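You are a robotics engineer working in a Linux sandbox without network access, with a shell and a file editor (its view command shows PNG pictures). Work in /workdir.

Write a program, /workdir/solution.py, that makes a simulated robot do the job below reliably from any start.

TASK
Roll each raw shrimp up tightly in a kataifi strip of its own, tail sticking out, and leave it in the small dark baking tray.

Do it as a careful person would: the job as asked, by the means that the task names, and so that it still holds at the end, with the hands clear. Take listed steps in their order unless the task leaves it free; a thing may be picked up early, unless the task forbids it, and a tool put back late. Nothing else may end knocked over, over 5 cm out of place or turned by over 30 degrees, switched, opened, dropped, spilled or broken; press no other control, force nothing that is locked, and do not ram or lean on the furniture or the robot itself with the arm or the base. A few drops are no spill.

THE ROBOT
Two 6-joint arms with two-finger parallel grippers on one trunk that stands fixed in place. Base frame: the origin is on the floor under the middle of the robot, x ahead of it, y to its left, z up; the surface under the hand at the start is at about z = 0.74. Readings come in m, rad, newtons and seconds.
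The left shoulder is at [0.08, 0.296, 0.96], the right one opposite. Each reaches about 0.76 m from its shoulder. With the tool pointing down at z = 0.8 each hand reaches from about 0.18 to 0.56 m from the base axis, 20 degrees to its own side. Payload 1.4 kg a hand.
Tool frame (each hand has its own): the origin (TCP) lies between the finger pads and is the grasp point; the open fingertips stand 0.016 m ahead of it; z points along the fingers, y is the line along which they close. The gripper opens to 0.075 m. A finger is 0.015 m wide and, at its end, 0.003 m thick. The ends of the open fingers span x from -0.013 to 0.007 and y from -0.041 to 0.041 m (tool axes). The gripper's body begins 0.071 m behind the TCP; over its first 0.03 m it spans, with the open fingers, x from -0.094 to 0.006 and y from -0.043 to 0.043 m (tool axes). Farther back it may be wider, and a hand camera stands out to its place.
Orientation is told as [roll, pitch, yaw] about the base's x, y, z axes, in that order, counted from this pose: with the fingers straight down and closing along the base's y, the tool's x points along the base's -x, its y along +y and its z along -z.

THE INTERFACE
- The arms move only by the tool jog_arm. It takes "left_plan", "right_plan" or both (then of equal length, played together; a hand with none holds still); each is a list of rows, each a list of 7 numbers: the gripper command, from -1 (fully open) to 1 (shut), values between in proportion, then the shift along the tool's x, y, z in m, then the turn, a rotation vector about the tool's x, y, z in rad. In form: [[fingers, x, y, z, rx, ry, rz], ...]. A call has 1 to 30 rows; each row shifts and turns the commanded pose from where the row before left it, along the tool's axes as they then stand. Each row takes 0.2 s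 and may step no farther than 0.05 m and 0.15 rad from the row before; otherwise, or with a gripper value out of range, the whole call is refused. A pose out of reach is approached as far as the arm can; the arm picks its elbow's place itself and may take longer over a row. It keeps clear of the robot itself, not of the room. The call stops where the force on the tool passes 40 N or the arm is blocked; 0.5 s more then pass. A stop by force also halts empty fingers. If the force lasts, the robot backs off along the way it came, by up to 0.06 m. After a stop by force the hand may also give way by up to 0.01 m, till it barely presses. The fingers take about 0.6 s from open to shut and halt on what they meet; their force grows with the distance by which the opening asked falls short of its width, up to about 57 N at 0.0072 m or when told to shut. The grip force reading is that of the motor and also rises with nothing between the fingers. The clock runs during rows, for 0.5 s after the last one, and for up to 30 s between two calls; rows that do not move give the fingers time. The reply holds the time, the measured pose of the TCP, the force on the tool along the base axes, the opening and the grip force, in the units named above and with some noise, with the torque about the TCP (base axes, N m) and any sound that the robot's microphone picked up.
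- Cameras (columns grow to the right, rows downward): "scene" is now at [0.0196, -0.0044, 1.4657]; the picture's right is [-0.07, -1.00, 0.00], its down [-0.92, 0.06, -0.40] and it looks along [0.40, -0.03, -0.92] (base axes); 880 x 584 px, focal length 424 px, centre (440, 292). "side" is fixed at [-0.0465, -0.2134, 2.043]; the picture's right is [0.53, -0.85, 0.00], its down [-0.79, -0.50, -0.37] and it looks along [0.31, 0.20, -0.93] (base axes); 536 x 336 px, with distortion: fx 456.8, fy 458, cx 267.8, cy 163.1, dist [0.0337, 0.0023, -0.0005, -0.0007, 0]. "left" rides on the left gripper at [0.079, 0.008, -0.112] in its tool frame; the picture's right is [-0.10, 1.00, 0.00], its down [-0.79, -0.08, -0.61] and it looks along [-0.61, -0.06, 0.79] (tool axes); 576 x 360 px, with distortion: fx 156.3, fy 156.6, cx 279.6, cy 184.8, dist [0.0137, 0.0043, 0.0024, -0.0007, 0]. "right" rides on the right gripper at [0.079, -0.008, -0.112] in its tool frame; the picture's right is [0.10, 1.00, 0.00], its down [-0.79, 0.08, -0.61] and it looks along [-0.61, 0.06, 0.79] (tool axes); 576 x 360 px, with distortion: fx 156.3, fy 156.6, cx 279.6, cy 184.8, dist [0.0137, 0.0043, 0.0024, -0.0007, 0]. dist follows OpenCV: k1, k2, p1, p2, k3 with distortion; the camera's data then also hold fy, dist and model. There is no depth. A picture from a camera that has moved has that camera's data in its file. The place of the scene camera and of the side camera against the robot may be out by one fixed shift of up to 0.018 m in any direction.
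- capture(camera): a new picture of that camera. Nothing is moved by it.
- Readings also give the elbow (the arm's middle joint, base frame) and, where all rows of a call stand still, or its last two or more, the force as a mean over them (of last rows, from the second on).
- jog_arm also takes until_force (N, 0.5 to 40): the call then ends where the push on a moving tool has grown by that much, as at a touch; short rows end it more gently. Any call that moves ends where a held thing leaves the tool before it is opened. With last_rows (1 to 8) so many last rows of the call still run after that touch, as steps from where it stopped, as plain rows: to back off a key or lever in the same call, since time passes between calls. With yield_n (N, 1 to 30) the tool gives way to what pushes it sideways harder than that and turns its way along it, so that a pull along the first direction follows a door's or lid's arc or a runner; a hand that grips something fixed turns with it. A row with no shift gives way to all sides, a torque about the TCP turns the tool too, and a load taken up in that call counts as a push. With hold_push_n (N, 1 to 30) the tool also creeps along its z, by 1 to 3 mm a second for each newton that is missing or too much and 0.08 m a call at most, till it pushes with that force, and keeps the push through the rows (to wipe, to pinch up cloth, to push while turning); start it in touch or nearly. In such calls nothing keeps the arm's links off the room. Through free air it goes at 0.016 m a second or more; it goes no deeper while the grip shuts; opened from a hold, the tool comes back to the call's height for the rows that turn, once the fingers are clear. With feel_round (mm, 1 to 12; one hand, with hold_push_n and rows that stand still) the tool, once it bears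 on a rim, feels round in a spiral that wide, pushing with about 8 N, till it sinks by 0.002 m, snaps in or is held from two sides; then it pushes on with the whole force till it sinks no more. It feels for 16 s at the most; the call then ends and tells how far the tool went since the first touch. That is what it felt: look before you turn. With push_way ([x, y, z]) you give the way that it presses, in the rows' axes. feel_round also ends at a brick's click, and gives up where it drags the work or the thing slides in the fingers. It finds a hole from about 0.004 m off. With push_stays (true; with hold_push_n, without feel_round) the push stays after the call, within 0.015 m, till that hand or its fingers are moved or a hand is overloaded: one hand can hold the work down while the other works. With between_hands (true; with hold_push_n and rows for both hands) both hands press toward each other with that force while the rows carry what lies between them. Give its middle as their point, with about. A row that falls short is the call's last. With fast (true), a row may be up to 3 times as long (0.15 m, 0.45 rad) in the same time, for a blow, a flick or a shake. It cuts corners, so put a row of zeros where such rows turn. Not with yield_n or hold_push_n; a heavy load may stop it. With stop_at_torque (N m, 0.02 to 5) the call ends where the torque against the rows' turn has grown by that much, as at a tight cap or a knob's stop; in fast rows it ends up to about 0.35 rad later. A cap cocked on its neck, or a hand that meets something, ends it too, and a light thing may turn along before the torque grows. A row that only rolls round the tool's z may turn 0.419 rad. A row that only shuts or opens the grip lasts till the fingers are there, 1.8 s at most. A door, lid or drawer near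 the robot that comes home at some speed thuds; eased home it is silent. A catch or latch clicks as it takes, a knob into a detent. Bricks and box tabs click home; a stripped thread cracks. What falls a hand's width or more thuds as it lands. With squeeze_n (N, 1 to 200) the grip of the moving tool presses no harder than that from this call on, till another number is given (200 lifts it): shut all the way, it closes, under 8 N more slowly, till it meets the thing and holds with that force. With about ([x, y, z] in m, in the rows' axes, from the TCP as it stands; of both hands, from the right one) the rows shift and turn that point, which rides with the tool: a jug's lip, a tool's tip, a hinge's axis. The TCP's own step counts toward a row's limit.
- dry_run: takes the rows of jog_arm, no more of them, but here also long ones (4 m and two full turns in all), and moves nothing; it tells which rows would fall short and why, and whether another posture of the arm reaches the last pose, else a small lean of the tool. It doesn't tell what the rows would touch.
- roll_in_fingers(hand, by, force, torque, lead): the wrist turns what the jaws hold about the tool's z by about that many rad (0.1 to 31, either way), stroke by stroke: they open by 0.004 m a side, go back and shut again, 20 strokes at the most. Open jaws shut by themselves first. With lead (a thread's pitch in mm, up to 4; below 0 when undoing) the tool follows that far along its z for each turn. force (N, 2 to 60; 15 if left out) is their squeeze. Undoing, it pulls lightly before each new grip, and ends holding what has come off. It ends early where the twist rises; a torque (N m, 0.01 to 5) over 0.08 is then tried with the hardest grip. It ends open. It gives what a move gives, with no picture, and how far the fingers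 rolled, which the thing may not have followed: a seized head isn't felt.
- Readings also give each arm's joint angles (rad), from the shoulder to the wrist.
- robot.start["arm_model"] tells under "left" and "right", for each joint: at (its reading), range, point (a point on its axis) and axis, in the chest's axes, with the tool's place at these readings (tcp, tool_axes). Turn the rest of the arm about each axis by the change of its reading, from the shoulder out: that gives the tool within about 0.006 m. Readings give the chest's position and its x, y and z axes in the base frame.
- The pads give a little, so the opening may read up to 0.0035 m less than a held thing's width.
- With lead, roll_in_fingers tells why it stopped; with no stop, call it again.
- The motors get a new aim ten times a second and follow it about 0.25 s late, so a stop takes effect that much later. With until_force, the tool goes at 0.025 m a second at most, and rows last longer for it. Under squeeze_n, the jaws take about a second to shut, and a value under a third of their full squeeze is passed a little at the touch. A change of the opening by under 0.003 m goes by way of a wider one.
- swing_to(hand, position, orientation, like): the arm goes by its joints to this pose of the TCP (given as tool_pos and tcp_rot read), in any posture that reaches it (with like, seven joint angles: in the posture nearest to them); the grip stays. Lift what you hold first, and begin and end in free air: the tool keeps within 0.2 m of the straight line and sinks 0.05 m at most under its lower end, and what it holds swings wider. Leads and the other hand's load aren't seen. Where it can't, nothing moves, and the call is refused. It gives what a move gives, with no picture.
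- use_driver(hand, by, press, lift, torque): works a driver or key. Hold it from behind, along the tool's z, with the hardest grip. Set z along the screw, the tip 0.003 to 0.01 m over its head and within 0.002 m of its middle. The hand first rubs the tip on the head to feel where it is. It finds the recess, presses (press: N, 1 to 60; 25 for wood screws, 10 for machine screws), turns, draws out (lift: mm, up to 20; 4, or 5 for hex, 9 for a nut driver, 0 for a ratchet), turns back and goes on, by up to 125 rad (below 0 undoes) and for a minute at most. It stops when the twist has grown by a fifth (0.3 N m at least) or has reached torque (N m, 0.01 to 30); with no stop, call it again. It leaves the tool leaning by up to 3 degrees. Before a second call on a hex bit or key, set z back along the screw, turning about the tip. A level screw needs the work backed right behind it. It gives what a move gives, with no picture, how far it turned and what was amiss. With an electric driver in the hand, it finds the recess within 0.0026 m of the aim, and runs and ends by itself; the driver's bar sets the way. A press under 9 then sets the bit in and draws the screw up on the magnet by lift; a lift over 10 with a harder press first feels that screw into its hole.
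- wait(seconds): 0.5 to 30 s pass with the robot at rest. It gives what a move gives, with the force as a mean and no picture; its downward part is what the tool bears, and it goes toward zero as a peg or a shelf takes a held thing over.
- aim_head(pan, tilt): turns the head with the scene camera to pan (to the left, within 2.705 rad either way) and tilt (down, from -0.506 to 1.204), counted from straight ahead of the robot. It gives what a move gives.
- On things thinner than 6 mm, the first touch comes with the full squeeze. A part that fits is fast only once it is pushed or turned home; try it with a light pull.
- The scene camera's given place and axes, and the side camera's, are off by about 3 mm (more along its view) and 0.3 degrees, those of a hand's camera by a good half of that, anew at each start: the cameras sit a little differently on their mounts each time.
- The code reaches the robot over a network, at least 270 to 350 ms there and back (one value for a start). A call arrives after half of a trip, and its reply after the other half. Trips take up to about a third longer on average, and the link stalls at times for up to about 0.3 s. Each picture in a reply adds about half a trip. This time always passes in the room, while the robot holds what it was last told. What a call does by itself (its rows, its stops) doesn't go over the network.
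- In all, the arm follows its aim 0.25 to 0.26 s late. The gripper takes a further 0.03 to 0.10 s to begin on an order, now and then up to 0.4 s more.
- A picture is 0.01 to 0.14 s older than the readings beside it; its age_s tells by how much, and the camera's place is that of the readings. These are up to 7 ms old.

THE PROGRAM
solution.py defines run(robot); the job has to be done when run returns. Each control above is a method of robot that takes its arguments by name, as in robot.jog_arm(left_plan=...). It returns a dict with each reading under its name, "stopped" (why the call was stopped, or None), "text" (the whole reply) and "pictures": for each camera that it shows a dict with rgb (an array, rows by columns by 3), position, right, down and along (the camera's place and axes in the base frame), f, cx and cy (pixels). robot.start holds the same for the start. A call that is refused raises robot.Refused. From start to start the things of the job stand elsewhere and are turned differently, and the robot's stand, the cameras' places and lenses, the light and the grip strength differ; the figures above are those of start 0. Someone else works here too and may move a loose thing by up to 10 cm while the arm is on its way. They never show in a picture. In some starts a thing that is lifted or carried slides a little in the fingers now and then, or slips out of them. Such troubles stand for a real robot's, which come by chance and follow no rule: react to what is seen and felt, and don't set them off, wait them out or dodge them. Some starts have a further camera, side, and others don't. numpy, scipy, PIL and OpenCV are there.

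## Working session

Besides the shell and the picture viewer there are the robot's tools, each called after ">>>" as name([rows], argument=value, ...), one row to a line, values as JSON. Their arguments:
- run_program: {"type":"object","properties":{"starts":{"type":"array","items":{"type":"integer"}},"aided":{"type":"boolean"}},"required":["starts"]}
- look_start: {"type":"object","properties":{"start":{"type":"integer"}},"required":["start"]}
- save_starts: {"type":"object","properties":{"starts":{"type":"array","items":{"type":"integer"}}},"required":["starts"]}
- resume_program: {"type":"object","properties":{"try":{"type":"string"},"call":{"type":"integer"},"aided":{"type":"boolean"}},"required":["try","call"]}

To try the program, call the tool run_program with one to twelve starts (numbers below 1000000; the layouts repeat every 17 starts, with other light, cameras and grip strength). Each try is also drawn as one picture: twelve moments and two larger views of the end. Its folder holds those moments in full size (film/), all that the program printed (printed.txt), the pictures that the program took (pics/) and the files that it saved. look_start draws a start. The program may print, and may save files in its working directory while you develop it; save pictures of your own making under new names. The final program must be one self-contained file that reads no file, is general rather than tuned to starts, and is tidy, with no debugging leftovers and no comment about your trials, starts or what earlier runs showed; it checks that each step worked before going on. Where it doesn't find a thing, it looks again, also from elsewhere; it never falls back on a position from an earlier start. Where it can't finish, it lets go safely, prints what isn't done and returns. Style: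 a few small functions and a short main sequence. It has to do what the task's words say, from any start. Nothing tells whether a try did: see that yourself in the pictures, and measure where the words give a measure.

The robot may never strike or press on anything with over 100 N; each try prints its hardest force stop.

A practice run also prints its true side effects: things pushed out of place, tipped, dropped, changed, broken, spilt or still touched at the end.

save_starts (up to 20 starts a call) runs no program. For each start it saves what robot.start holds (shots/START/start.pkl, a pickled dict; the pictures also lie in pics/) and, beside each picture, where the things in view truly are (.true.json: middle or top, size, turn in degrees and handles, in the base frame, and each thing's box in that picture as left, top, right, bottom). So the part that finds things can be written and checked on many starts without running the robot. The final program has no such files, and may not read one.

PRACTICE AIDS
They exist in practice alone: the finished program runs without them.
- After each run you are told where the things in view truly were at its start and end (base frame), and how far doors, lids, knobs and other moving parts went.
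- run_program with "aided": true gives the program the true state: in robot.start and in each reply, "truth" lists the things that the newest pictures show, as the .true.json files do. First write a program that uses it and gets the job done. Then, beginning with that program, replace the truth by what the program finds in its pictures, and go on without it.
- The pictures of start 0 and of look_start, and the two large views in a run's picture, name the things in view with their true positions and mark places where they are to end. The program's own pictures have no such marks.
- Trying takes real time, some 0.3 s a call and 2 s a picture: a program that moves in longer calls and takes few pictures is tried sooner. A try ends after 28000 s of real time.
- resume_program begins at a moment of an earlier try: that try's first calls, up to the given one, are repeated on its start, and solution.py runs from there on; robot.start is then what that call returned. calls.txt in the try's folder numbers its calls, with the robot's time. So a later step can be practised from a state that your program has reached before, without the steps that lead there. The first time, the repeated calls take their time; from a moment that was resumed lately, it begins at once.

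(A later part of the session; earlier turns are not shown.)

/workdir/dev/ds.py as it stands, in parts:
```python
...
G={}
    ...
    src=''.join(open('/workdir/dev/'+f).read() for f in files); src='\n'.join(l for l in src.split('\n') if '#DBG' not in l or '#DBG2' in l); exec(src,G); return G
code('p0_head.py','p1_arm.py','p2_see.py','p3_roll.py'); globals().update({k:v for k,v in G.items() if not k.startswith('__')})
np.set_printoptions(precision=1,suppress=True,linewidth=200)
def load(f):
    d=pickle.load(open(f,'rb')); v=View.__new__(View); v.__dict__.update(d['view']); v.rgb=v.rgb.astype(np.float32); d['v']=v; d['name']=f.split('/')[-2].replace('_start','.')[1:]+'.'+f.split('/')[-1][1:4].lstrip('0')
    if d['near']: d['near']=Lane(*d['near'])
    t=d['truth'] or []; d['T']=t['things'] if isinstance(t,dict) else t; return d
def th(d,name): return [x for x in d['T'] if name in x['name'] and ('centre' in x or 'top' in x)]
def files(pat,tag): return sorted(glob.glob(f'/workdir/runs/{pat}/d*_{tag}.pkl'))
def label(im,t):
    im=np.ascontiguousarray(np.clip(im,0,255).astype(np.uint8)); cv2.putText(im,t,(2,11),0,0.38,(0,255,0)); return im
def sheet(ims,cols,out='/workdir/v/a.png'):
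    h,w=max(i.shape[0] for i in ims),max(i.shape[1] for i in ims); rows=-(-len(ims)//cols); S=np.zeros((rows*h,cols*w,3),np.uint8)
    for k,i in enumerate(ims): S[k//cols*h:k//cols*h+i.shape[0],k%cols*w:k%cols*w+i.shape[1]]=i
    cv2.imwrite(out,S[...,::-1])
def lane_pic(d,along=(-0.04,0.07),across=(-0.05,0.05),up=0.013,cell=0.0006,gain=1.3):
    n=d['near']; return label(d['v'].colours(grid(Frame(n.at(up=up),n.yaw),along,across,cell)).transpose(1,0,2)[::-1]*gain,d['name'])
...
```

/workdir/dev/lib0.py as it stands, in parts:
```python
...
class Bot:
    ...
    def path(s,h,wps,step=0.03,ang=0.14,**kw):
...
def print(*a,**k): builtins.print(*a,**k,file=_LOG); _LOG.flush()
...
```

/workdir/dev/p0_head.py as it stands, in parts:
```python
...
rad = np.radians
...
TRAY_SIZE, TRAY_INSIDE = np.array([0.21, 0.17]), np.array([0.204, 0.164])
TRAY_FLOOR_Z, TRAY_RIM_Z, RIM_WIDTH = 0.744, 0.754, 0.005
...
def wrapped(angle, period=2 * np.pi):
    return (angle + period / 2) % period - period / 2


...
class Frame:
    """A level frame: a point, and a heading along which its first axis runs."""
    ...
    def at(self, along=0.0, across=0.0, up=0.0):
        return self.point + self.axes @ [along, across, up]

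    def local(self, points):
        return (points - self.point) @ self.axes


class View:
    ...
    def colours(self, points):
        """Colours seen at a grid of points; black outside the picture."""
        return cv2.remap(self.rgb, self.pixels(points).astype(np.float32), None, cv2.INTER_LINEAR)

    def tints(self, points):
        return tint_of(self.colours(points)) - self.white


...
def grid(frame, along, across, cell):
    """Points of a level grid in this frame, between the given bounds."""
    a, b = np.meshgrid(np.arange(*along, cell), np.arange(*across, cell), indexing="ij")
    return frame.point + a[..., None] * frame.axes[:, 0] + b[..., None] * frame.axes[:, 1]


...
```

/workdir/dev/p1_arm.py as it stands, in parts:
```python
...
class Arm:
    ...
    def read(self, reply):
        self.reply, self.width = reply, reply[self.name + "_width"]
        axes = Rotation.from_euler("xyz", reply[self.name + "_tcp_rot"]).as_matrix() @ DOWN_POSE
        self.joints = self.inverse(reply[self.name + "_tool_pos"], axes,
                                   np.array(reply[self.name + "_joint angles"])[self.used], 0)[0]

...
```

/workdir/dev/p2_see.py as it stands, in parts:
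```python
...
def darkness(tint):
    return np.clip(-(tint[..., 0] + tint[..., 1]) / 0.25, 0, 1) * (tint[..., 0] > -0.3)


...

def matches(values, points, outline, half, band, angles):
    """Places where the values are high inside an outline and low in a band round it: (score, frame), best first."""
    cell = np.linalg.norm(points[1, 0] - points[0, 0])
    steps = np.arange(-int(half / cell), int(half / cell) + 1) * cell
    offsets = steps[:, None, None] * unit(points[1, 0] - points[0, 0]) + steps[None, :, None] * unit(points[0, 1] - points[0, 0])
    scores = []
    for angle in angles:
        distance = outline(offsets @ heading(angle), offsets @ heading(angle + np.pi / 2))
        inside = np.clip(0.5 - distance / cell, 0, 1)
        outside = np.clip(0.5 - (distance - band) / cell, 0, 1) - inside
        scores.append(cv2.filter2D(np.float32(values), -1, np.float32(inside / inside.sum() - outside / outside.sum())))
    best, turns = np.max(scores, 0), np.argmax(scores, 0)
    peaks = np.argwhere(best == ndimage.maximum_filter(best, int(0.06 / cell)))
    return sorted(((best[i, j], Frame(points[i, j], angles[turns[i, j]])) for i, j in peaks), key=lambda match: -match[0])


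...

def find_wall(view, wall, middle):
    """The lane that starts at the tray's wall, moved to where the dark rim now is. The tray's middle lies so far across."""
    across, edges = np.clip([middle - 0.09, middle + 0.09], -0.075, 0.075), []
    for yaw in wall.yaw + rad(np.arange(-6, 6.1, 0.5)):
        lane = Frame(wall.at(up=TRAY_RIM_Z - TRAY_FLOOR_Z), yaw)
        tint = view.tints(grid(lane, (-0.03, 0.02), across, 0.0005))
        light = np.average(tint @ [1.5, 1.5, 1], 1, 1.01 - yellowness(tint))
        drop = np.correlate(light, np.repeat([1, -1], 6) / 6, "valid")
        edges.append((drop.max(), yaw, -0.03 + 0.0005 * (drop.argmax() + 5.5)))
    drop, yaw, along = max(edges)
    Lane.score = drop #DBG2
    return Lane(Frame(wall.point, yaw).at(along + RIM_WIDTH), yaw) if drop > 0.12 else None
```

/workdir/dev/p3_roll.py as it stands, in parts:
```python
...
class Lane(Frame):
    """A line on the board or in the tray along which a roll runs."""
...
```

```bash
cd /workdir/dev; cat > t_wall2.py <<'E'
import sys; sys.path.insert(0,'/workdir/dev')
from ds import *
G['Lane']=Lane; ims=[]
for f in [files('035_start2','wall')[3],files('035_start7','wall')[-2],files('035_start6','wall')[1],files('034_start12','wall')[10],files('034_start1','wall')[5],files('035_start11','wall')[1]]:
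    d=load(f); n=d['near']; pts=grid(Frame(n.at(up=0.01),n.yaw),(-0.06,0.2),(-0.12,0.12),0.001)
    c=d['v'].colours(pts).transpose(1,0,2)[::-1]; t=d['v'].tints(pts).transpose(1,0,2)[::-1]
    ims.append(np.vstack([label(c*1.7,d['name']),label(np.dstack([128+400*ndimage.gaussian_filter(t[...,0]+t[...,1],1)]*3),'')]))
sheet(ims,6)
E
python3 t_wall2.py
```

```text
(no output)
```

View /workdir/v/a.png

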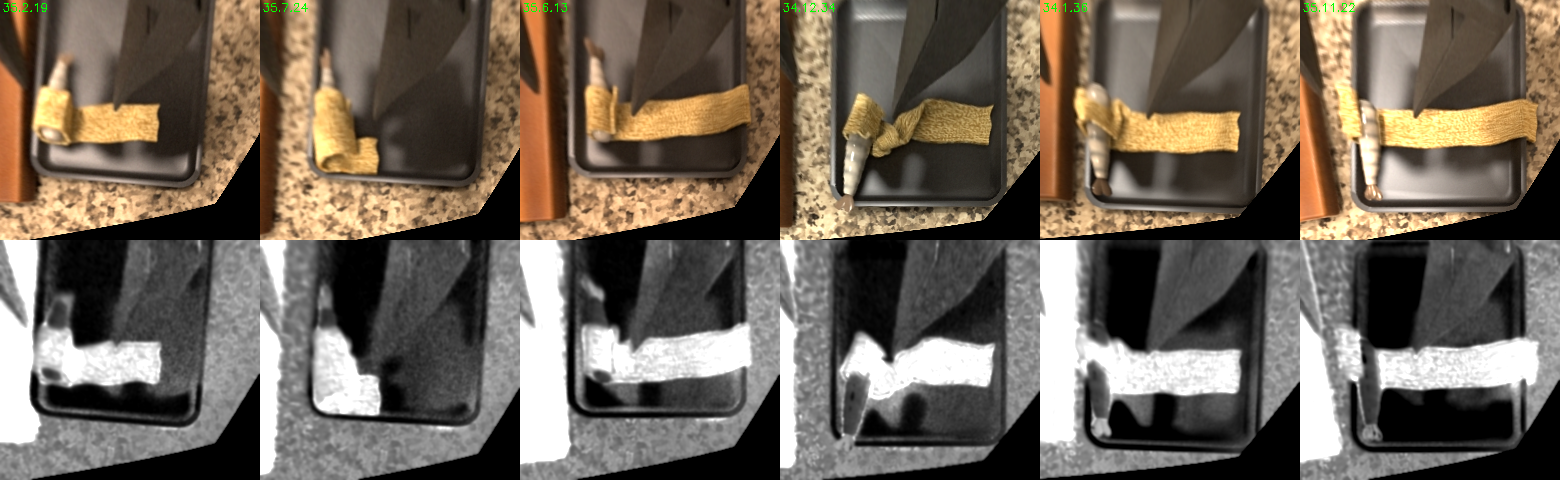

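```bash
cd /workdir/dev; mkdir -p old3; cp p0_head.py p1_arm.py p2_see.py p3_roll.py dbg.py old3/
python3 - <<'E'
s=open('p2_see.py').read()
s=s.replace('''def matches(values, points, outline, half, band, angles):
    """Places where the values are high inside an outline and low in a band round it: (score, frame), best first."""''','''def matches(values, points, outline, half, band, angles, depth=1.0):
    """Places where the values are high inside an outline, to this depth, and low in a band round it.

    Returns (score, frame) pairs, best first."""''')
s=s.replace('''        inside = np.clip(0.5 - distance / cell, 0, 1)
        outside = np.clip(0.5 - (distance - band) / cell, 0, 1) - inside
''','''        core, body, whole = (np.clip(0.5 - (distance - edge) / cell, 0, 1) for edge in (-depth, 0, band))
        inside, outside = body - core, whole - body
''')
i=s.index('def find_wall')
s=s[:i]+'''def find_wall(view, wall, middle):
    """The lane from the tray's wall, moved to where the tray's rim now is, or None. The tray's middle lies so far across."""
    centre = Frame(wall.at(TRAY_INSIDE[1] / 2, middle, TRAY_RIM_Z - TRAY_FLOOR_Z), wall.yaw)
    points = grid(centre, (-0.15, 0.15), (-0.17, 0.17), 0.001)
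    score, tray = matches(darkness(view.tints(points)), points, partial(box_outline, TRAY_SIZE[::-1] + 0.004), 0.135, 0.005,
                          wall.yaw + rad(np.arange(-10, 10.1, 1)), 0.005)[0]
    Lane.score = score #DBG2
    return Lane(tray.at(-TRAY_INSIDE[1] / 2, -middle, TRAY_FLOOR_Z - TRAY_RIM_Z), tray.yaw) if score > 0.12 else None
'''
open('p2_see.py','w').write(s)
E
cat > t_wall.py <<'E'
import sys,time; sys.path.insert(0,'/workdir/dev')
from ds import *
G['Lane']=Lane; bad=[]; allres=[]; t0=time.time()
for run in sorted(glob.glob('/workdir/runs/'+sys.argv[1]+'_start*')):
    es=[]
    for f in sorted(glob.glob(run+'/d*_wall.pkl'))[::int(sys.argv[2]) if sys.argv[2:] else 1]:
        d=load(f); t=th(d,'tray')[0]; tray=Frame(t.get('top',t.get('centre')),wrapped(rad(t['yaw']+90),np.pi)); n=d['near']
        w=find_wall(d['v'],n,*d['args']); side=np.sign(tray.local(n.point)[1])
        es.append((None if w is None else 1000*(0.082-side*tray.local(w.point)[1]),None if w is None else np.degrees(wrapped(w.yaw-tray.yaw-np.pi/2,np.pi)),f,Lane.score,None if w is None else 1000*tray.local(w.at(0.082,d['args'][0]))[0], d['found'] and 1000*(0.082-side*tray.local(d['found'][0])[1])))
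    if not es: continue
    m=np.median([e[0] for e in es if e[0] is not None]); r=[None if e[0] is None else round(e[0]-m) for e in es]
    bad+=[e[2] for e,x in zip(es,r) if x is None or abs(x)>3]; allres+=[x for x in r if x is not None]
    print(run[-10:].replace('_start','.'),'%+d'%side,'m%.0f old%.0f'%(m,np.median([e[5] for e in es if e[5] is not None])),'bad',[x for x in r if x is None or abs(x)>2],'yaw %.1f %.1f'%(np.mean([e[1] for e in es if e[1] is not None]),np.std([e[1] for e in es if e[1] is not None])),'sc %.2f x%.0f'%(min(e[3] for e in es),np.std([e[4] for e in es if e[4] is not None])),end=' ; ')
print(len(bad),len(allres),time.time()-t0)
if bad: sheet([lane_pic(load(f),along=(-0.06,0.2),across=(-0.12,0.12),up=0.01,cell=0.001,gain=1.7) for f in bad[::max(1,len(bad)//12)][:12]],6)
E
python3 t_wall.py '03[45]' 2
```

```text
034.0 -1 m7 old5 bad [] yaw 0.3 0.4 sc 0.39 x1 ; 034.1 +1 m5 old3 bad [] yaw -0.2 0.4 sc 0.35 x1 ; 34.10 -1 m-2 old-6 bad [] yaw 1.0 0.0 sc 0.41 x0 ; 34.11 +1 m7 old12 bad [] yaw 0.6 0.3 sc 0.30 x0 ; 34.12 +1 m9 old13 bad [] yaw 0.5 0.6 sc 0.36 x0 ; 034.2 +1 m7 old13 bad [] yaw 0.2 0.3 sc 0.34 x0 ; 034.3 -1 m-1 old-4 bad [] yaw -0.5 0.4 sc 0.37 x1 ; 034.4 -1 m-2 old-4 bad [3] yaw 0.1 0.4 sc 0.35 x1 ; 034.5 -1 m-11 old-13 bad [] yaw 0.1 0.5 sc 0.34 x1 ; 034.7 +1 m1 old5 bad [] yaw 0.3 0.4 sc 0.38 x0 ; 034.8 -1 m7 old6 bad [] yaw 0.0 0.0 sc 0.40 x0 ; 035.0 -1 m7 old5 bad [] yaw 0.5 0.3 sc 0.46 x1 ; 35.10 -1 m-2 old-5 bad [] yaw 0.3 0.7 sc 0.38 x0 ; 35.11 +1 m9 old14 bad [] yaw 0.0 0.0 sc 0.45 x0 ; 035.2 +1 m7 old9 bad [] yaw 0.3 0.4 sc 0.42 x1 ; 035.4 -1 m1 old61 bad [] yaw 0.2 0.6 sc 0.25 x1 ; 035.5 -1 m-10 old-13 bad [] yaw 0.4 0.4 sc 0.31 x1 ; 035.6 +1 m-8 old-14 bad [] yaw 0.1 0.5 sc 0.37 x0 ; 035.7 +1 m1 old6 bad [] yaw 0.1 0.3 sc 0.40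 x1 ; 035.8 -1 m6 old5 bad [] yaw -0.3 0.4 sc 0.47 x0 ; 0 144 23.795639038085938
```

```bash
cd /workdir/dev; cat x2.py; cut -c1-150 ../runs/036_start0/log.txt | head -30; cat fake.py | head -70; cat stub.py
```

```text
def main(robot):
    bench=Bench(robot); lanes=get_ready(bench); arm=bench.left; n=start_no() or 0
    shrimp=max(bench.survey(find_bare_shrimps,''),key=lambda s:s[1].point[0]<0.56 and s[1].point[0])[1]; swing=180
    VARS=[(0,0.006,0.001,1),(0,0.006,0.004,0),(0.03,0.003,0.001,0),(0.03,0.003,0.003,0)]
    for k in range(8):
        back,high,drop,feel=VARS[(k+n)%4]; lane=lanes[k%2]
        def spot(s): return Frame(s.at(-back),s.yaw)
        for _ in range(2):
            place=grasp_pose(arm,spot(shrimp),ANY_LEANS); arm.travel(raised(place,0.06),OPEN); shrimp=find_shrimp(arm.look(),shrimp,swing) or shrimp; swing=45
            if k: break
        place=grasp_pose(arm,spot(shrimp),LEANS[:5]); arm.move(raised(place,0.035),opening=0.036,free=True)
        if feel or k==0: place[2]=arm.feel(place)
        else:
            place[2]=BOARD_Z+(0 if back else STRIP_THICK); arm.move(raised(place,0.015),free=True)
        arm.move(raised(place,high),step=0.005); w=arm.grip(0,GENTLE); arm.move(raised(place,0.07),step=0.015)
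        note('V%d w%.0f,%.0f'%((k+n)%4,w*1000,arm.width*1000),end=' '); tell_put(arm,place)
        if arm.width<0.01: note(); continue
        twist=shrimp.yaw-place[3]; goal=lane.hand(arm,0.07+0.03*(k//2),0 if back else STRIP_THICK,lean=place[5]); target=Frame(lane.at(0.07+0.03*(k//2)),goal[3]+twist)
        goal[:3]-=back*heading(target.yaw)
        if not arm.reaches(goal): note('unreach'); goal[5]=arm.least_lean(goal) or goal[5]
        goal=raised(goal,high+drop+(STRIP_THICK if back and k==0 else 0))
        arm.travel(raised(goal,0.045)); arm.move(raised(goal,0.012),free=True); arm.move(goal,step=0.004); tell_put(arm,goal)
        arm.grip(arm.width+0.009); tell_put(arm,goal)
        arm.move(raised(goal,0.025),raised(goal,0.05),opening=[arm.opening+0.003,OPEN],step=0.01)
        shrimp=find_shrimp(arm.look(),target,45); tell_put(arm,goal)
        if not shrimp: return note('lost')
        note('miss',(target.local(shrimp.point)[:2]*1000).round(),round(np.degrees(wrapped(shrimp.yaw-target.yaw))))
cal left 572 [-0.7  0.   0.2  0.8 -0.6  0.8] [ 2.6  5.  -0. ] high -0.7 [0.2  0.28 4.49]
cal right 564 [-0.5 -0.1  0.2 -0.6  0.6  1.4] [-2.1  8.  -0.6] high 2.1 [0.21 0.3  4.57]
way -1 t74
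V0 w21,21 z70.2 F-3 s-2,-9,52.0 n231 | z0.6 F1 s-5,-6,13.0 n230 | z0.5 F1 s-5,-4,12.0 n230 | z51.3 F-1 s-4,-4,12.0 n230 | miss [ 0. -3.] 0
V1 w22,22 z69.9 F-2 s-5,-3,76.0 n230 | z0.0 F2 s-4,-6,19.0 n231 | z0.0 F0 s-4,-5,12.0 n231 | z50.9 F-1 s-3,-5,12.0 n231 | miss [ 0. -4.] -3
V2 w18,18 z70.2 F-2 s-4,-36,79.0 n231 | z0.4 F2 s-2,-35,12.0 n230 | z0.1 F1 s0,-31,10.0 n230 | z51.1 F-0 s2,-30,10.0 n230 | miss [4. 3.] 6
V3 w19,19 z69.0 F-2 s-3,-29,75.0 n230 | z-0.4 F0 s-4,-30,15.0 n231 | z-0.7 F0 s-4,-29,11.0 n231 | z50.6 F-2 s-2,-28,11.0 n231 | miss [-4. -3.] 3
V0 w22,22 z69.4 F-2 s-5,-7,73.0 n231 | z0.8 F3 s-4,-4,11.0 n229 | z-0.7 F0 s0,-9,12.0 n229 | z48.9 F-4 s9,-13,13.0 n229 | miss [12. 11.] 0
V1 w21,21 z68.6 F-1 s-5,-4,76.0 n229 | z-0.1 F1 s-4,-6,20.0 n231 | z-0.6 F1 s-4,-6,13.0 n231 | z50.3 F-2 s-2,-5,13.0 n231 | miss [ 2. -4.] -3
V2 w18,18 z69.3 F-2 s-5,-35,79.0 n231 | z-0.1 F3 s-3,-34,12.0 n229 | z0.5 F-1 s-1,-31,11.0 n230 | z51.0 F-2 s1,-32,11.0 n230 | miss [7. 2.] 3
V3 w19,19 z69.3 F-2 s-4,-28,76.0 n230 | z-0.6 F2 s-3,-29,14.0 n231 | z-1.1 F0 s-2,-31,12.0 n231 | z50.6 F-2 s-1,-29,12.0 n231 | miss [-3. -3.] 3
"""kinematic stand-in for the robot: catches slips of the pen before a real run"""
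import pickle,sys,json,glob,os,numpy as np
from scipy.spatial.transform import Rotation as Rot
sys.path.insert(0,'/workdir/dev'); from lib0 import Kin,rot,rv,rpy_of
class Fake:
    is_fake=True
    class Refused(Exception): pass
    def __init__(s,n):
        s.start=pickle.load(open(f'/workdir/shots/{n}/start.pkl','rb')); T={}
        for f in glob.glob(f'/workdir/shots/{n}/pics/*.true.json'):
            for t in json.load(open(f))['things']: T[(t['name'],tuple(t.get('centre',t.get('top'))))]=t
        s.start['truth']=list(T.values()); s.st=dict(s.start); s.t=0; s.bad=[]
        s.K={h:Kin(s.start['arm_model'][h],np.array(s.start['chest position'])) for h in('left','right')}
        s.c={h:(np.array(s.start[h+'_tool_pos']),rot(s.start[h+'_tcp_rot'])) for h in s.K}
    def jog_arm(s,left_plan=None,right_plan=None,**kw):
        for h,pl in(('left',left_plan),('right',right_plan)):
            if pl is None: continue
            assert 1<=len(pl)<=30; p,R=s.c[h]; q=s.st[h+'_joint angles']
            for r in pl:
                assert -1<=r[0]<=1 and np.linalg.norm(r[1:4])<=(0.15 if kw.get("fast") else 0.05) and np.linalg.norm(r[4:])<=0.15,r
                p=p+R@r[1:4]; R=R@rv(r[4:]); q,e=s.K[h].ik(p,R,q)
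                if e>1e-3: s.bad.append((h,np.round(p,2).tolist(),round(e*1000)))
            s.c[h]=p,R; s.st.update({h+'_joint angles':list(q),h+'_tool_pos':list(p),h+'_tcp_rot':list(rpy_of(R)),h+'_width':max(0.025 if r[0]==1 else 0,(1-r[0])/2*0.075)}); s.t+=0.2*len(pl)+0.8
        s.st.update({h+'_wrist_force':[0,0,20*(s.c[h][0][2]<0.778)] for h in s.c}); s.st['time_s']=s.t; s.st['text']=''; return dict(s.st)
    def capture(s,camera):
        c=dict(s.start['pictures'][camera])
        if camera in s.c:
            p0,R0=np.array(s.start[camera+'_tool_pos']),rot(s.start[camera+'_tcp_rot']); p,R=s.c[camera]; Q=R@R0.T
            c['position']=p+Q@(c['position']-p0)
            for k in('right','down','along'): c[k]=Q@c[k]
        return {'pictures':{camera:c},'truth':s.start['truth'],'text':'','stopped':None}
    def aim_head(s,**k): return dict(s.st)
    def wait(s,**k): return dict(s.st)
if __name__=='__main__':
    os.makedirs('/tmp/f',exist_ok=True); os.chdir('/tmp/f')
    for n in sys.argv[1:]:
        g={}; exec(open('/workdir/solution.py').read(),g); r=Fake(int(n)); g['run'](r); print("==",n,"time",round(r.t),"|".join(l.strip() for l in open("log.txt") if any(k in l for k in ("lean","way","pick","held","carry","STUCK","Error","File"))).replace(" floor","").replace("  "," ")[:600].replace(' 0.0','').replace(' w20.0','').replace('.','').replace('pick','p').replace('carry','c').replace('right','R').replace('left','L'),len(r.bad) or '',max(r.bad,key=lambda b:b[2],default=''))
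def find_board(view):
    bd=things(SPY[0],'board')[0]; return Frame([*bd['centre'][:2],BOARD_Z],wrapped(rad(bd['yaw']+90),np.pi))
def find_strips(view,board):
    return [Frame([*k.mean(0)[:2],BOARD_Z],np.arctan2(*(k[1]-k[0])[1::-1])) for k in {tuple(strip_ends(s).mean(0).round(2)):strip_ends(s) for s in things(SPY[0],'strip')}.values()]
def find_tray(view,board):
    t=things(SPY[0],'tray')[0]; return Frame([*t.get('centre',t.get('top'))[:2],TRAY_FLOOR_Z],wrapped(rad(t['yaw']+90),np.pi))
_used=[]
def find_bare_shrimps(view,board):
    c=sorted(things(SPY[0],'raw'),key=lambda t:t['centre'][0])[len(_used)%2:]; _used.append(1)
    return [(0.7,Frame([*grip_point(t)[:2],COUNTER_Z+0.003],rad(t['yaw']))) for t in c]
def find_shrimp(view,near,swing): return near
def find_end(view,lane): return lane
def find_roll(view,near,radius):
    r=Lane(near.point,near.yaw); _N[0]+=1; r.loose=0.05*(_N[0]%3); r.aside=0; return r
def find_wall(view,wall,middle): return wall
def strip_white(view,strips): return np.zeros(3)
Arm.learn_from=lambda a,v,b: (a.sightings.append((a.joints,v)),100)[1]
```

```bash
cd /workdir/runs; grep -vE '^(z|c |  |cal)' 035_start3/log.txt | cut -c1-200 | head -40; echo; grep -h '^pick left' 03[45]_start*/log.txt | grep -v -E '\[ ?-?(8[0-9]|9[0-9]|[0-9]|10[0-9]|17[0-9])\. +-?0\. +10\.\]' | cut -c1-60 | sort | uniq | head -50
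```

```text
{'rolls': (0,), 'tilt': -30, 'press': 0.003, 'cycles': 8}
way -1 t77
pick left [97.  0. 10.] floor -0.5 w0.0
STOP left  ["w 1 (row 1: the arm would meet the robot's body; short by 0.003 m and 0.017 rad)"]
STOP left  ["w 1 (row 1: the arm would meet the robot's body; short by 0.008 m and 0.035 rad)"]
STOP left  ["w 1 (row 1: the arm would meet the robot's body; short by 0.009 m and 0.035 rad)"]
pick left [140.   0.  -5.] floor 60.9 w31.6
pick left [95.  0. 10.] floor 0.3 w0.0
STOP left stopped in row 23 (left hand): the arm was blocked (arm near the robot's body); the comman []
STOP left  ["w 2 (row 2: the arm would meet the robot's body; short by 0.012 m and 0.035 rad)"]
STOP left  ["w 2 (row 2: the arm would meet the robot's body; short by 0.015 m and 0.035 rad)"]
STOP left  ["w 2 (row 2: the arm would meet the robot's body; short by 0.012 m and 0.017 rad)"]
pick left [140.   0.  -5.] floor 56.8 w31.6
pick left [92.  0. 10.] floor 0.1 w0.0
STOP left  ["w 1 (row 1: the arm would meet the robot's body; short by 0.003 m and 0.0 rad)"]
STOP left  ["w 1 (row 1: the arm would meet the robot's body; short by 0.006 m and 0.035 rad)"]
STOP left  ["w 1 (row 1: the arm would meet the robot's body; short by 0.006 m and 0.017 rad)"]
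pick left [140.   0.  -5.] floor 59.7 w32.8
pick left [96.  0. 10.] floor -0.1 w21.1
laid [53. -5.] w75 tip66,58 s66,-10,12 y9 a78 r54 o6 L167,8,-1
pick left [-85.   0.  10.] floor 1.8 w20.7
laid [81. 11.] w75 tip77,58 s92,4,14 y9 a81 r80 o-7 L140,-5,-1
pick left [-88.   0.  10.] floor 0.9 w5.9
STOP left stopped in row 10 (left hand): the force on the tool passed its limit at 40 N (the reading []
STOP left stopped in row 6 (left hand): the arm was blocked (hand on something outside); the command []
STOP left stopped in row 5 (left hand): the arm was blocked (forearm on something outside); the comm []
STOP left stopped in row 16 (left hand): the arm was blocked (forearm on something outside); the com []
NONE shrimp 28
pick left [50.  0. 10.] floor 1.3 w20.7
NONE end 32
laid [ 55. -12.] w75 tip53,63 s66,-15,10 y4 a82 r64 o-118 L168,-115,-1
pick left [-91.   0.  10.] floor 16.6 w32.4
STUCK the shrimp will not lie across its strip

pick left [-123.    0.   10.] floor -4.7 w20.5
pick left [-123.    0.   10.] floor -4.7 w20.9
pick left [-36.   0.  10.] floor 0.2 w20.6
pick left [-36.   0.  10.] floor 0.5 w20.3
pick left [-45.   0.  10.] floor -6.3 w20.4
pick left [-45.   0.  10.] floor -6.8 w20.7
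pick left [-60.   0.  10.] floor -5.0 w20.6
pick left [-60.   0.  10.] floor -5.1 w21.0
pick left [-65.   0.  10.] floor -4.5 w20.9
pick left [-65.   0.  10.] floor -4.9 w0.0
pick left [-68.   0.  10.] floor 2.1 w0.0
pick left [-68.   0.  10.] floor 2.8 w20.9
pick left [-75.   0.  20.] floor 3.5 w20.5
pick left [-78.   0.  10.] floor 2.7 w20.7
pick left [-79.   0.  10.] floor 1.4 w22.9
pick left [-81.   0.  15.] floor 0.8 w20.6
pick left [-84.   0.  15.] floor 1.6 w21.1
pick left [-87.   0.  15.] floor 3.5 w20.4
pick left [-93.   0.  15.] floor 2.0 w20.6
pick left [140.   0.  -5.] floor 56.8 w31.6
pick left [140.   0.  -5.] floor 58.4 w38.6
pick left [140.   0.  -5.] floor 59.7 w32.8
pick left [140.   0.  -5.] floor 60.9 w31.6
pick left [17.  0. 10.] floor 2.4 w20.5
pick left [28.  0. 15.] floor -3.3 w20.7
pick left [42. 10. 30.] floor -3.0 w20.5
pick left [42. 10. 30.] floor -4.2 w20.9
pick left [45.  0. 10.] floor -1.3 w21.1
pick left [45.  0. 10.] floor -1.7 w20.8
pick left [50.  0. 10.] floor 1.3 w20.7
pick left [55.  0. 10.] floor -4.3 w21.1
pick left [73.  0. 10.] floor -7.2 w20.5
pick left [73.  0. 10.] floor -7.2 w21.0
```

```bash
cd /workdir; python3 - <<'E'
import json,glob,numpy as np
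for n in range(17):
    T={}
    for f in glob.glob(f'/workdir/shots/{n}/pics/*.true.json'):
        for t in json.load(open(f))['things']: T[(t['name'],tuple(t.get('centre',t.get('top'))))]=t
    print(n,' '.join('%s(%.2f,%.2f,%d)'%(t['name'].split()[-1][:5] if 'raw' not in t['name'] else 'S',*k[1][:2],t.get('yaw',0)) for k,t in sorted(T.items()) if any(w in t['name'] for w in('raw','board','tray'))))
print(sorted({k[0] for k in T}))
E
```

```text
0 board(0.36,0.03,-91) tray(0.34,-0.23,-90) tray(0.34,-0.23,-90) S(0.30,0.33,-34) S(0.47,0.33,-76)
1 board(0.52,-0.01,-89) tray(0.49,-0.28,-90) tray(0.49,-0.28,-90) S(0.32,0.18,-88) S(0.54,0.29,-134)
2 board(0.49,-0.12,-93) tray(0.49,-0.39,-90) tray(0.49,-0.39,-90) S(0.42,0.18,17) S(0.66,0.17,-136)
3 board(0.36,0.03,-95) tray(0.39,-0.23,-90) tray(0.39,-0.23,-90) S(0.26,0.32,139) S(0.38,0.31,96)
4 board(0.37,0.01,-93) tray(0.39,-0.28,-90) tray(0.39,-0.28,-90) S(0.39,0.28,-66) S(0.51,0.23,90)
5 board(0.40,-0.05,-100) tray(0.44,-0.34,-90) tray(0.44,-0.34,-90) S(0.41,0.22,-42) S(0.53,0.26,73)
6 board(0.42,-0.08,-88) tray(0.44,-0.34,-90) tray(0.44,-0.34,-90) S(0.43,0.21,86) S(0.47,0.19,-100)
7 board(0.46,-0.08,-95) tray(0.49,-0.39,-90) tray(0.49,-0.39,-90) S(0.37,0.18,135) S(0.50,0.25,-158)
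8 board(0.40,-0.07,-88) tray(0.39,-0.34,-90) tray(0.39,-0.34,-90) S(0.34,0.22,37) S(0.46,0.17,-122)
9 board(0.40,-0.07,-90) tray(0.39,-0.34,-90) tray(0.39,-0.34,-90) S(0.27,0.21,89) S(0.54,0.23,84)
10 board(0.35,-0.05,-86) tray(0.39,-0.34,-90) tray(0.39,-0.34,-90) S(0.26,0.18,-62) S(0.57,0.24,-107)
11 board(0.43,-0.06,-80) tray(0.44,-0.34,-90) tray(0.44,-0.34,-90) S(0.29,0.17,-66) S(0.42,0.27,19)
12 board(0.44,0.11,-91) tray(0.44,-0.18,-90) tray(0.44,-0.18,-90) S(0.39,0.38,-96) S(0.52,0.39,-124)
13 board(0.39,0.11,-92) tray(0.39,-0.18,-90) tray(0.39,-0.18,-90) S(0.34,0.37,-42) S(0.43,0.38,-85)
14 board(0.36,-0.03,-86) tray(0.39,-0.34,-90) tray(0.39,-0.34,-90) S(0.35,0.24,-36) S(0.47,0.28,113)
15 board(0.46,-0.01,-88) tray(0.49,-0.28,-90) tray(0.49,-0.28,-90) S(0.41,0.26,48) S(0.61,0.23,66)
16 board(0.33,-0.01,-91) tray(0.34,-0.28,-90) tray(0.34,-0.28,-90) S(0.24,0.25,101) S(0.44,0.35,-69)
['blue shrimp dish', 'buttered kataifi strip', 'pastry board', 'recipe leaflet', 'small dark baking tray', 'straightened raw shrimp']
```

```bash
cd /workdir/runs; sed -n 1,3p 035_start3/calls.txt | cut -c1-300; grep -n 'squeeze' 035_start3/calls.txt | head -8 | cut -c1-260; grep -c . 035_start3/calls.txt; grep -l 'w0.0' 03[0-6]_start*/log.txt | tr '\n' ' '; grep -c 'left the tool' 03[45]_start*/log.txt | grep -v ':0' | tr '\n' ' '; cat ../dev/probe.py | head -24
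```

```text
1 2.9 s jog_arm
2 4.8 s jog_arm
3 6.1 s aim_head
217
032_start11/log.txt 032_start13/log.txt 034_start1/log.txt 034_start4/log.txt 035_start1/log.txt 035_start11/log.txt 035_start3/log.txt 034_start0/log.txt:2 034_start1/log.txt:1 034_start3/log.txt:1 035_start0/log.txt:1 035_start1/log.txt:1 035_start11/log.txt:1 035_start5/log.txt:1 035_start7/log.txt:1 def main(robot):
    name='left' if start_no()%2==0 else 'right'; arm=Arm(robot,name); park(Arm(robot,'right' if name=='left' else 'left')); arm.travel(pose([0.35,arm.side*0.2,0.92],0)); first=[1]
    def ok(place):
        j,miss=arm.solve(place)
        if miss>5e-4: return None
        p,a,_=arm.forward(j); rows=[]; aim=arm.aim
        for q in (p+[0.08,0,0.06],p+[0.03,0,0],p):
            rows.append([-1.0,*map(float,aim[1].T@(q-aim[0])),*map(float,turn_of(aim[1].T@a))]); aim=(q,a)
        r=robot.dry_run(**{name+'_plan':rows})
        if first[0]<4 and 'body' in r['text']: note(r['text'][:600],[k for k in r]); first[0]+=1
        return 'body' not in r['text']
    k=start_no()//2
    cases=[[(0.25,y,0,l) for y in (0,-45,-90,45) for l in (-10,0,10,25)],[(0.25,y,t,l) for y in (-90,-135,90) for t in (-20,20) for l in (0,10)],
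           [(y,-90,-t,l) for y in (0.065,-0.065) for t in (-40,-30,-15) for l in (5,15)],[(y,0,t,l) for y in (0.05,0.4) for t in (0,40) for l in (10,20,40)]][k%4]
    for y,yaw,tilt,lean in cases:
        lo,hi=0.12,0.42; z=0.762 if k%4==2 else 0.745; n=0
        for _ in range(7):
            x=(lo+hi)/2; r=ok(pose([x,arm.side*y,z],arm.side*rad(yaw),arm.side*rad(tilt)*(-1 if k%4==2 else 1),rad(lean)))
            if r is None: n+=1
            if r: hi=x
            else: lo=x
        note(name,arm.side*y,z,arm.side*yaw,arm.side*tilt*(-1 if k%4==2 else 1),lean,'%.4f'%hi,n)
```

```bash
cd /workdir/dev; cat > /tmp/t.py <<'E'
import sys; sys.path.insert(0,'/workdir/dev')
from ds import *
for run in ['035_start3','034_start3','035_start1','034_start1']:
    print(run)
    for f in sorted(glob.glob('/workdir/runs/'+run+'/d*.pkl'))[2:17]:
        d=load(f); print('  ',f[-14:-4],'t%.0f'%d['t'],[(np.round(np.array(t['centre'])*1000).astype(int).tolist(),int(t['yaw'])) for t in th(d,'raw')],d['found'] and (d['found'][0]*1000).round())
E
python3 /tmp/t.py | cut -c1-130 | head -52
```

```text
035_start3
   d003_scene t79 [([261, 316, 755], 139), ([376, 314, 755], 96)] [365.  34. 762.]
   004_shrimp t84 [([261, 316, 755], 139), ([376, 314, 755], 96)] [381. 336. 743.]
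   005_shrimp t91 [([261, 316, 755], 139), ([376, 314, 755], 96)] [380. 339. 743.]
   d006_scene t120 [([260, 316, 755], 139), ([375, 314, 755], 95)] [365.  34. 762.]
   007_shrimp t127 [([260, 316, 755], 139), ([375, 314, 755], 95)] [249. 330. 743.]
   d008_scene t141 [([260, 316, 755], 139), ([375, 314, 755], 95)] [365.  34. 762.]
   009_shrimp t147 [([260, 316, 755], 139), ([375, 314, 755], 95)] [380. 338. 743.]
   d010_scene t174 [([260, 316, 755], 139), ([375, 315, 755], 95)] [365.  34. 762.]
   011_shrimp t181 [([260, 316, 755], 139), ([375, 315, 755], 95)] [248. 330. 743.]
   d012_scene t195 [([260, 316, 755], 139), ([375, 315, 755], 95)] [365.  34. 762.]
   013_shrimp t201 [([260, 316, 755], 139), ([375, 315, 755], 95)] [380. 338. 743.]
   d014_scene t228 [([260, 316, 755], 139), ([375, 314, 755], 95)] [365.  34. 762.]
   015_shrimp t235 [([260, 316, 755], 139), ([375, 314, 755], 95)] [248. 330. 743.]
   d016_scene t248 [([260, 316, 755], 139), ([375, 314, 755], 95)] [365.  34. 762.]
   017_shrimp t254 [([260, 316, 755], 139), ([375, 314, 755], 95)] [379. 338. 743.]
034_start3
   d003_scene t79 [([261, 316, 755], 139), ([376, 314, 755], 96)] [365.  34. 762.]
   004_shrimp t86 [([261, 316, 755], 139), ([376, 314, 755], 96)] [250. 329. 743.]
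   d005_scene t99 [([261, 316, 755], 139), ([376, 314, 755], 96)] [365.  34. 762.]
   006_shrimp t105 [([261, 316, 755], 139), ([376, 314, 755], 96)] [380. 338. 743.]
   007_shrimp t142 [([261, 316, 755], 139), ([338, -4, 775], -85)] [352. -29. 764.]
   3/d008_end t142 [([261, 316, 755], 139), ([338, -4, 775], -85)] [449. -40. 762.]
   009_shrimp t145 [([261, 316, 755], 139), ([338, -4, 775], -85)] [352. -32. 764.]
   010_shrimp t173 [([261, 316, 755], 139), ([366, -7, 775], -92)] [376. -35. 764.]
   3/d011_end t173 [([261, 316, 755], 139), ([366, -7, 775], -92)] [447. -42. 762.]
   3/d012_end t181 [([261, 316, 755], 139), ([366, -7, 775], -92)] [446. -36. 762.]
   013_shrimp t181 [([261, 316, 755], 139), ([366, -7, 775], -92)] [373. -27. 764.]
   /d014_roll t208 [([261, 316, 755], 139), ([366, -7, 775], -95)] [375. -30. 762.]
   d015_scene t215 [([261, 316, 755], 139), ([366, -7, 775], -95)] [365.  34. 762.]
   /d016_wall t233 [([261, 316, 755], 139), ([366, -7, 775], -95)] [ 346. -318.  741.]
   /d017_roll t255 [([261, 316, 755], 139), ([366, -7, 775], -95)] [375. -30. 761.]
035_start1
   d003_scene t79 [([324, 179, 750], -88), ([537, 289, 755], -134)] [510. -20. 762.]
   004_shrimp t84 [([324, 179, 750], -88), ([537, 289, 755], -134)] [320. 154. 743.]
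   005_shrimp t119 [([428, -19, 772], 0), ([537, 289, 755], -134)] [453. -23. 762.]
   006_shrimp t127 [([428, -19, 772], 0), ([537, 289, 755], -134)] [445. -21. 762.]
   007_shrimp t159 [([420, -114, 772], 82), ([537, 289, 755], -134)] [417. -97. 764.]
   1/d008_end t159 [([420, -114, 772], 82), ([537, 289, 755], -134)] [365. -87. 762.]
   009_shrimp t162 [([420, -114, 772], 82), ([537, 289, 755], -134)] [419. -97. 764.]
   010_shrimp t192 [([452, -95, 774], 98), ([537, 289, 755], -134)] [443. -78. 764.]
   1/d011_end t192 [([452, -95, 774], 98), ([537, 289, 755], -134)] [365. -86. 762.]
   012_shrimp t194 [([452, -95, 774], 98), ([537, 289, 755], -134)] [443. -80. 764.]
   d013_scene t220 [([449, -83, 774], 95), ([537, 289, 755], -134)] [510. -20. 762.]
   014_shrimp t224 [([449, -83, 774], 95), ([537, 289, 755], -134)] [520. 277. 743.]
   015_shrimp t255 [([449, -87, 774], 96), ([469, -20, 772], -180)] [450. -23. 762.]
   016_shrimp t263 [([449, -87, 774], 96), ([469, -20, 772], -180)] [445. -21. 762.]
   017_shrimp t294 [([462, -94, 774], 90), ([422, -65, 775], -91)] [ 456. -101.  764.]
034_start1
   d003_scene t80 [([324, 179, 750], -88), ([537, 289, 755], -134)] [510. -20. 762.]
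   004_shrimp t86 [([324, 179, 750], -88), ([537, 289, 755], -134)] [318. 153. 743.]
   005_shrimp t119 [([427, -18, 772], 0), ([537, 289, 755], -134)] [451. -23. 762.]
```

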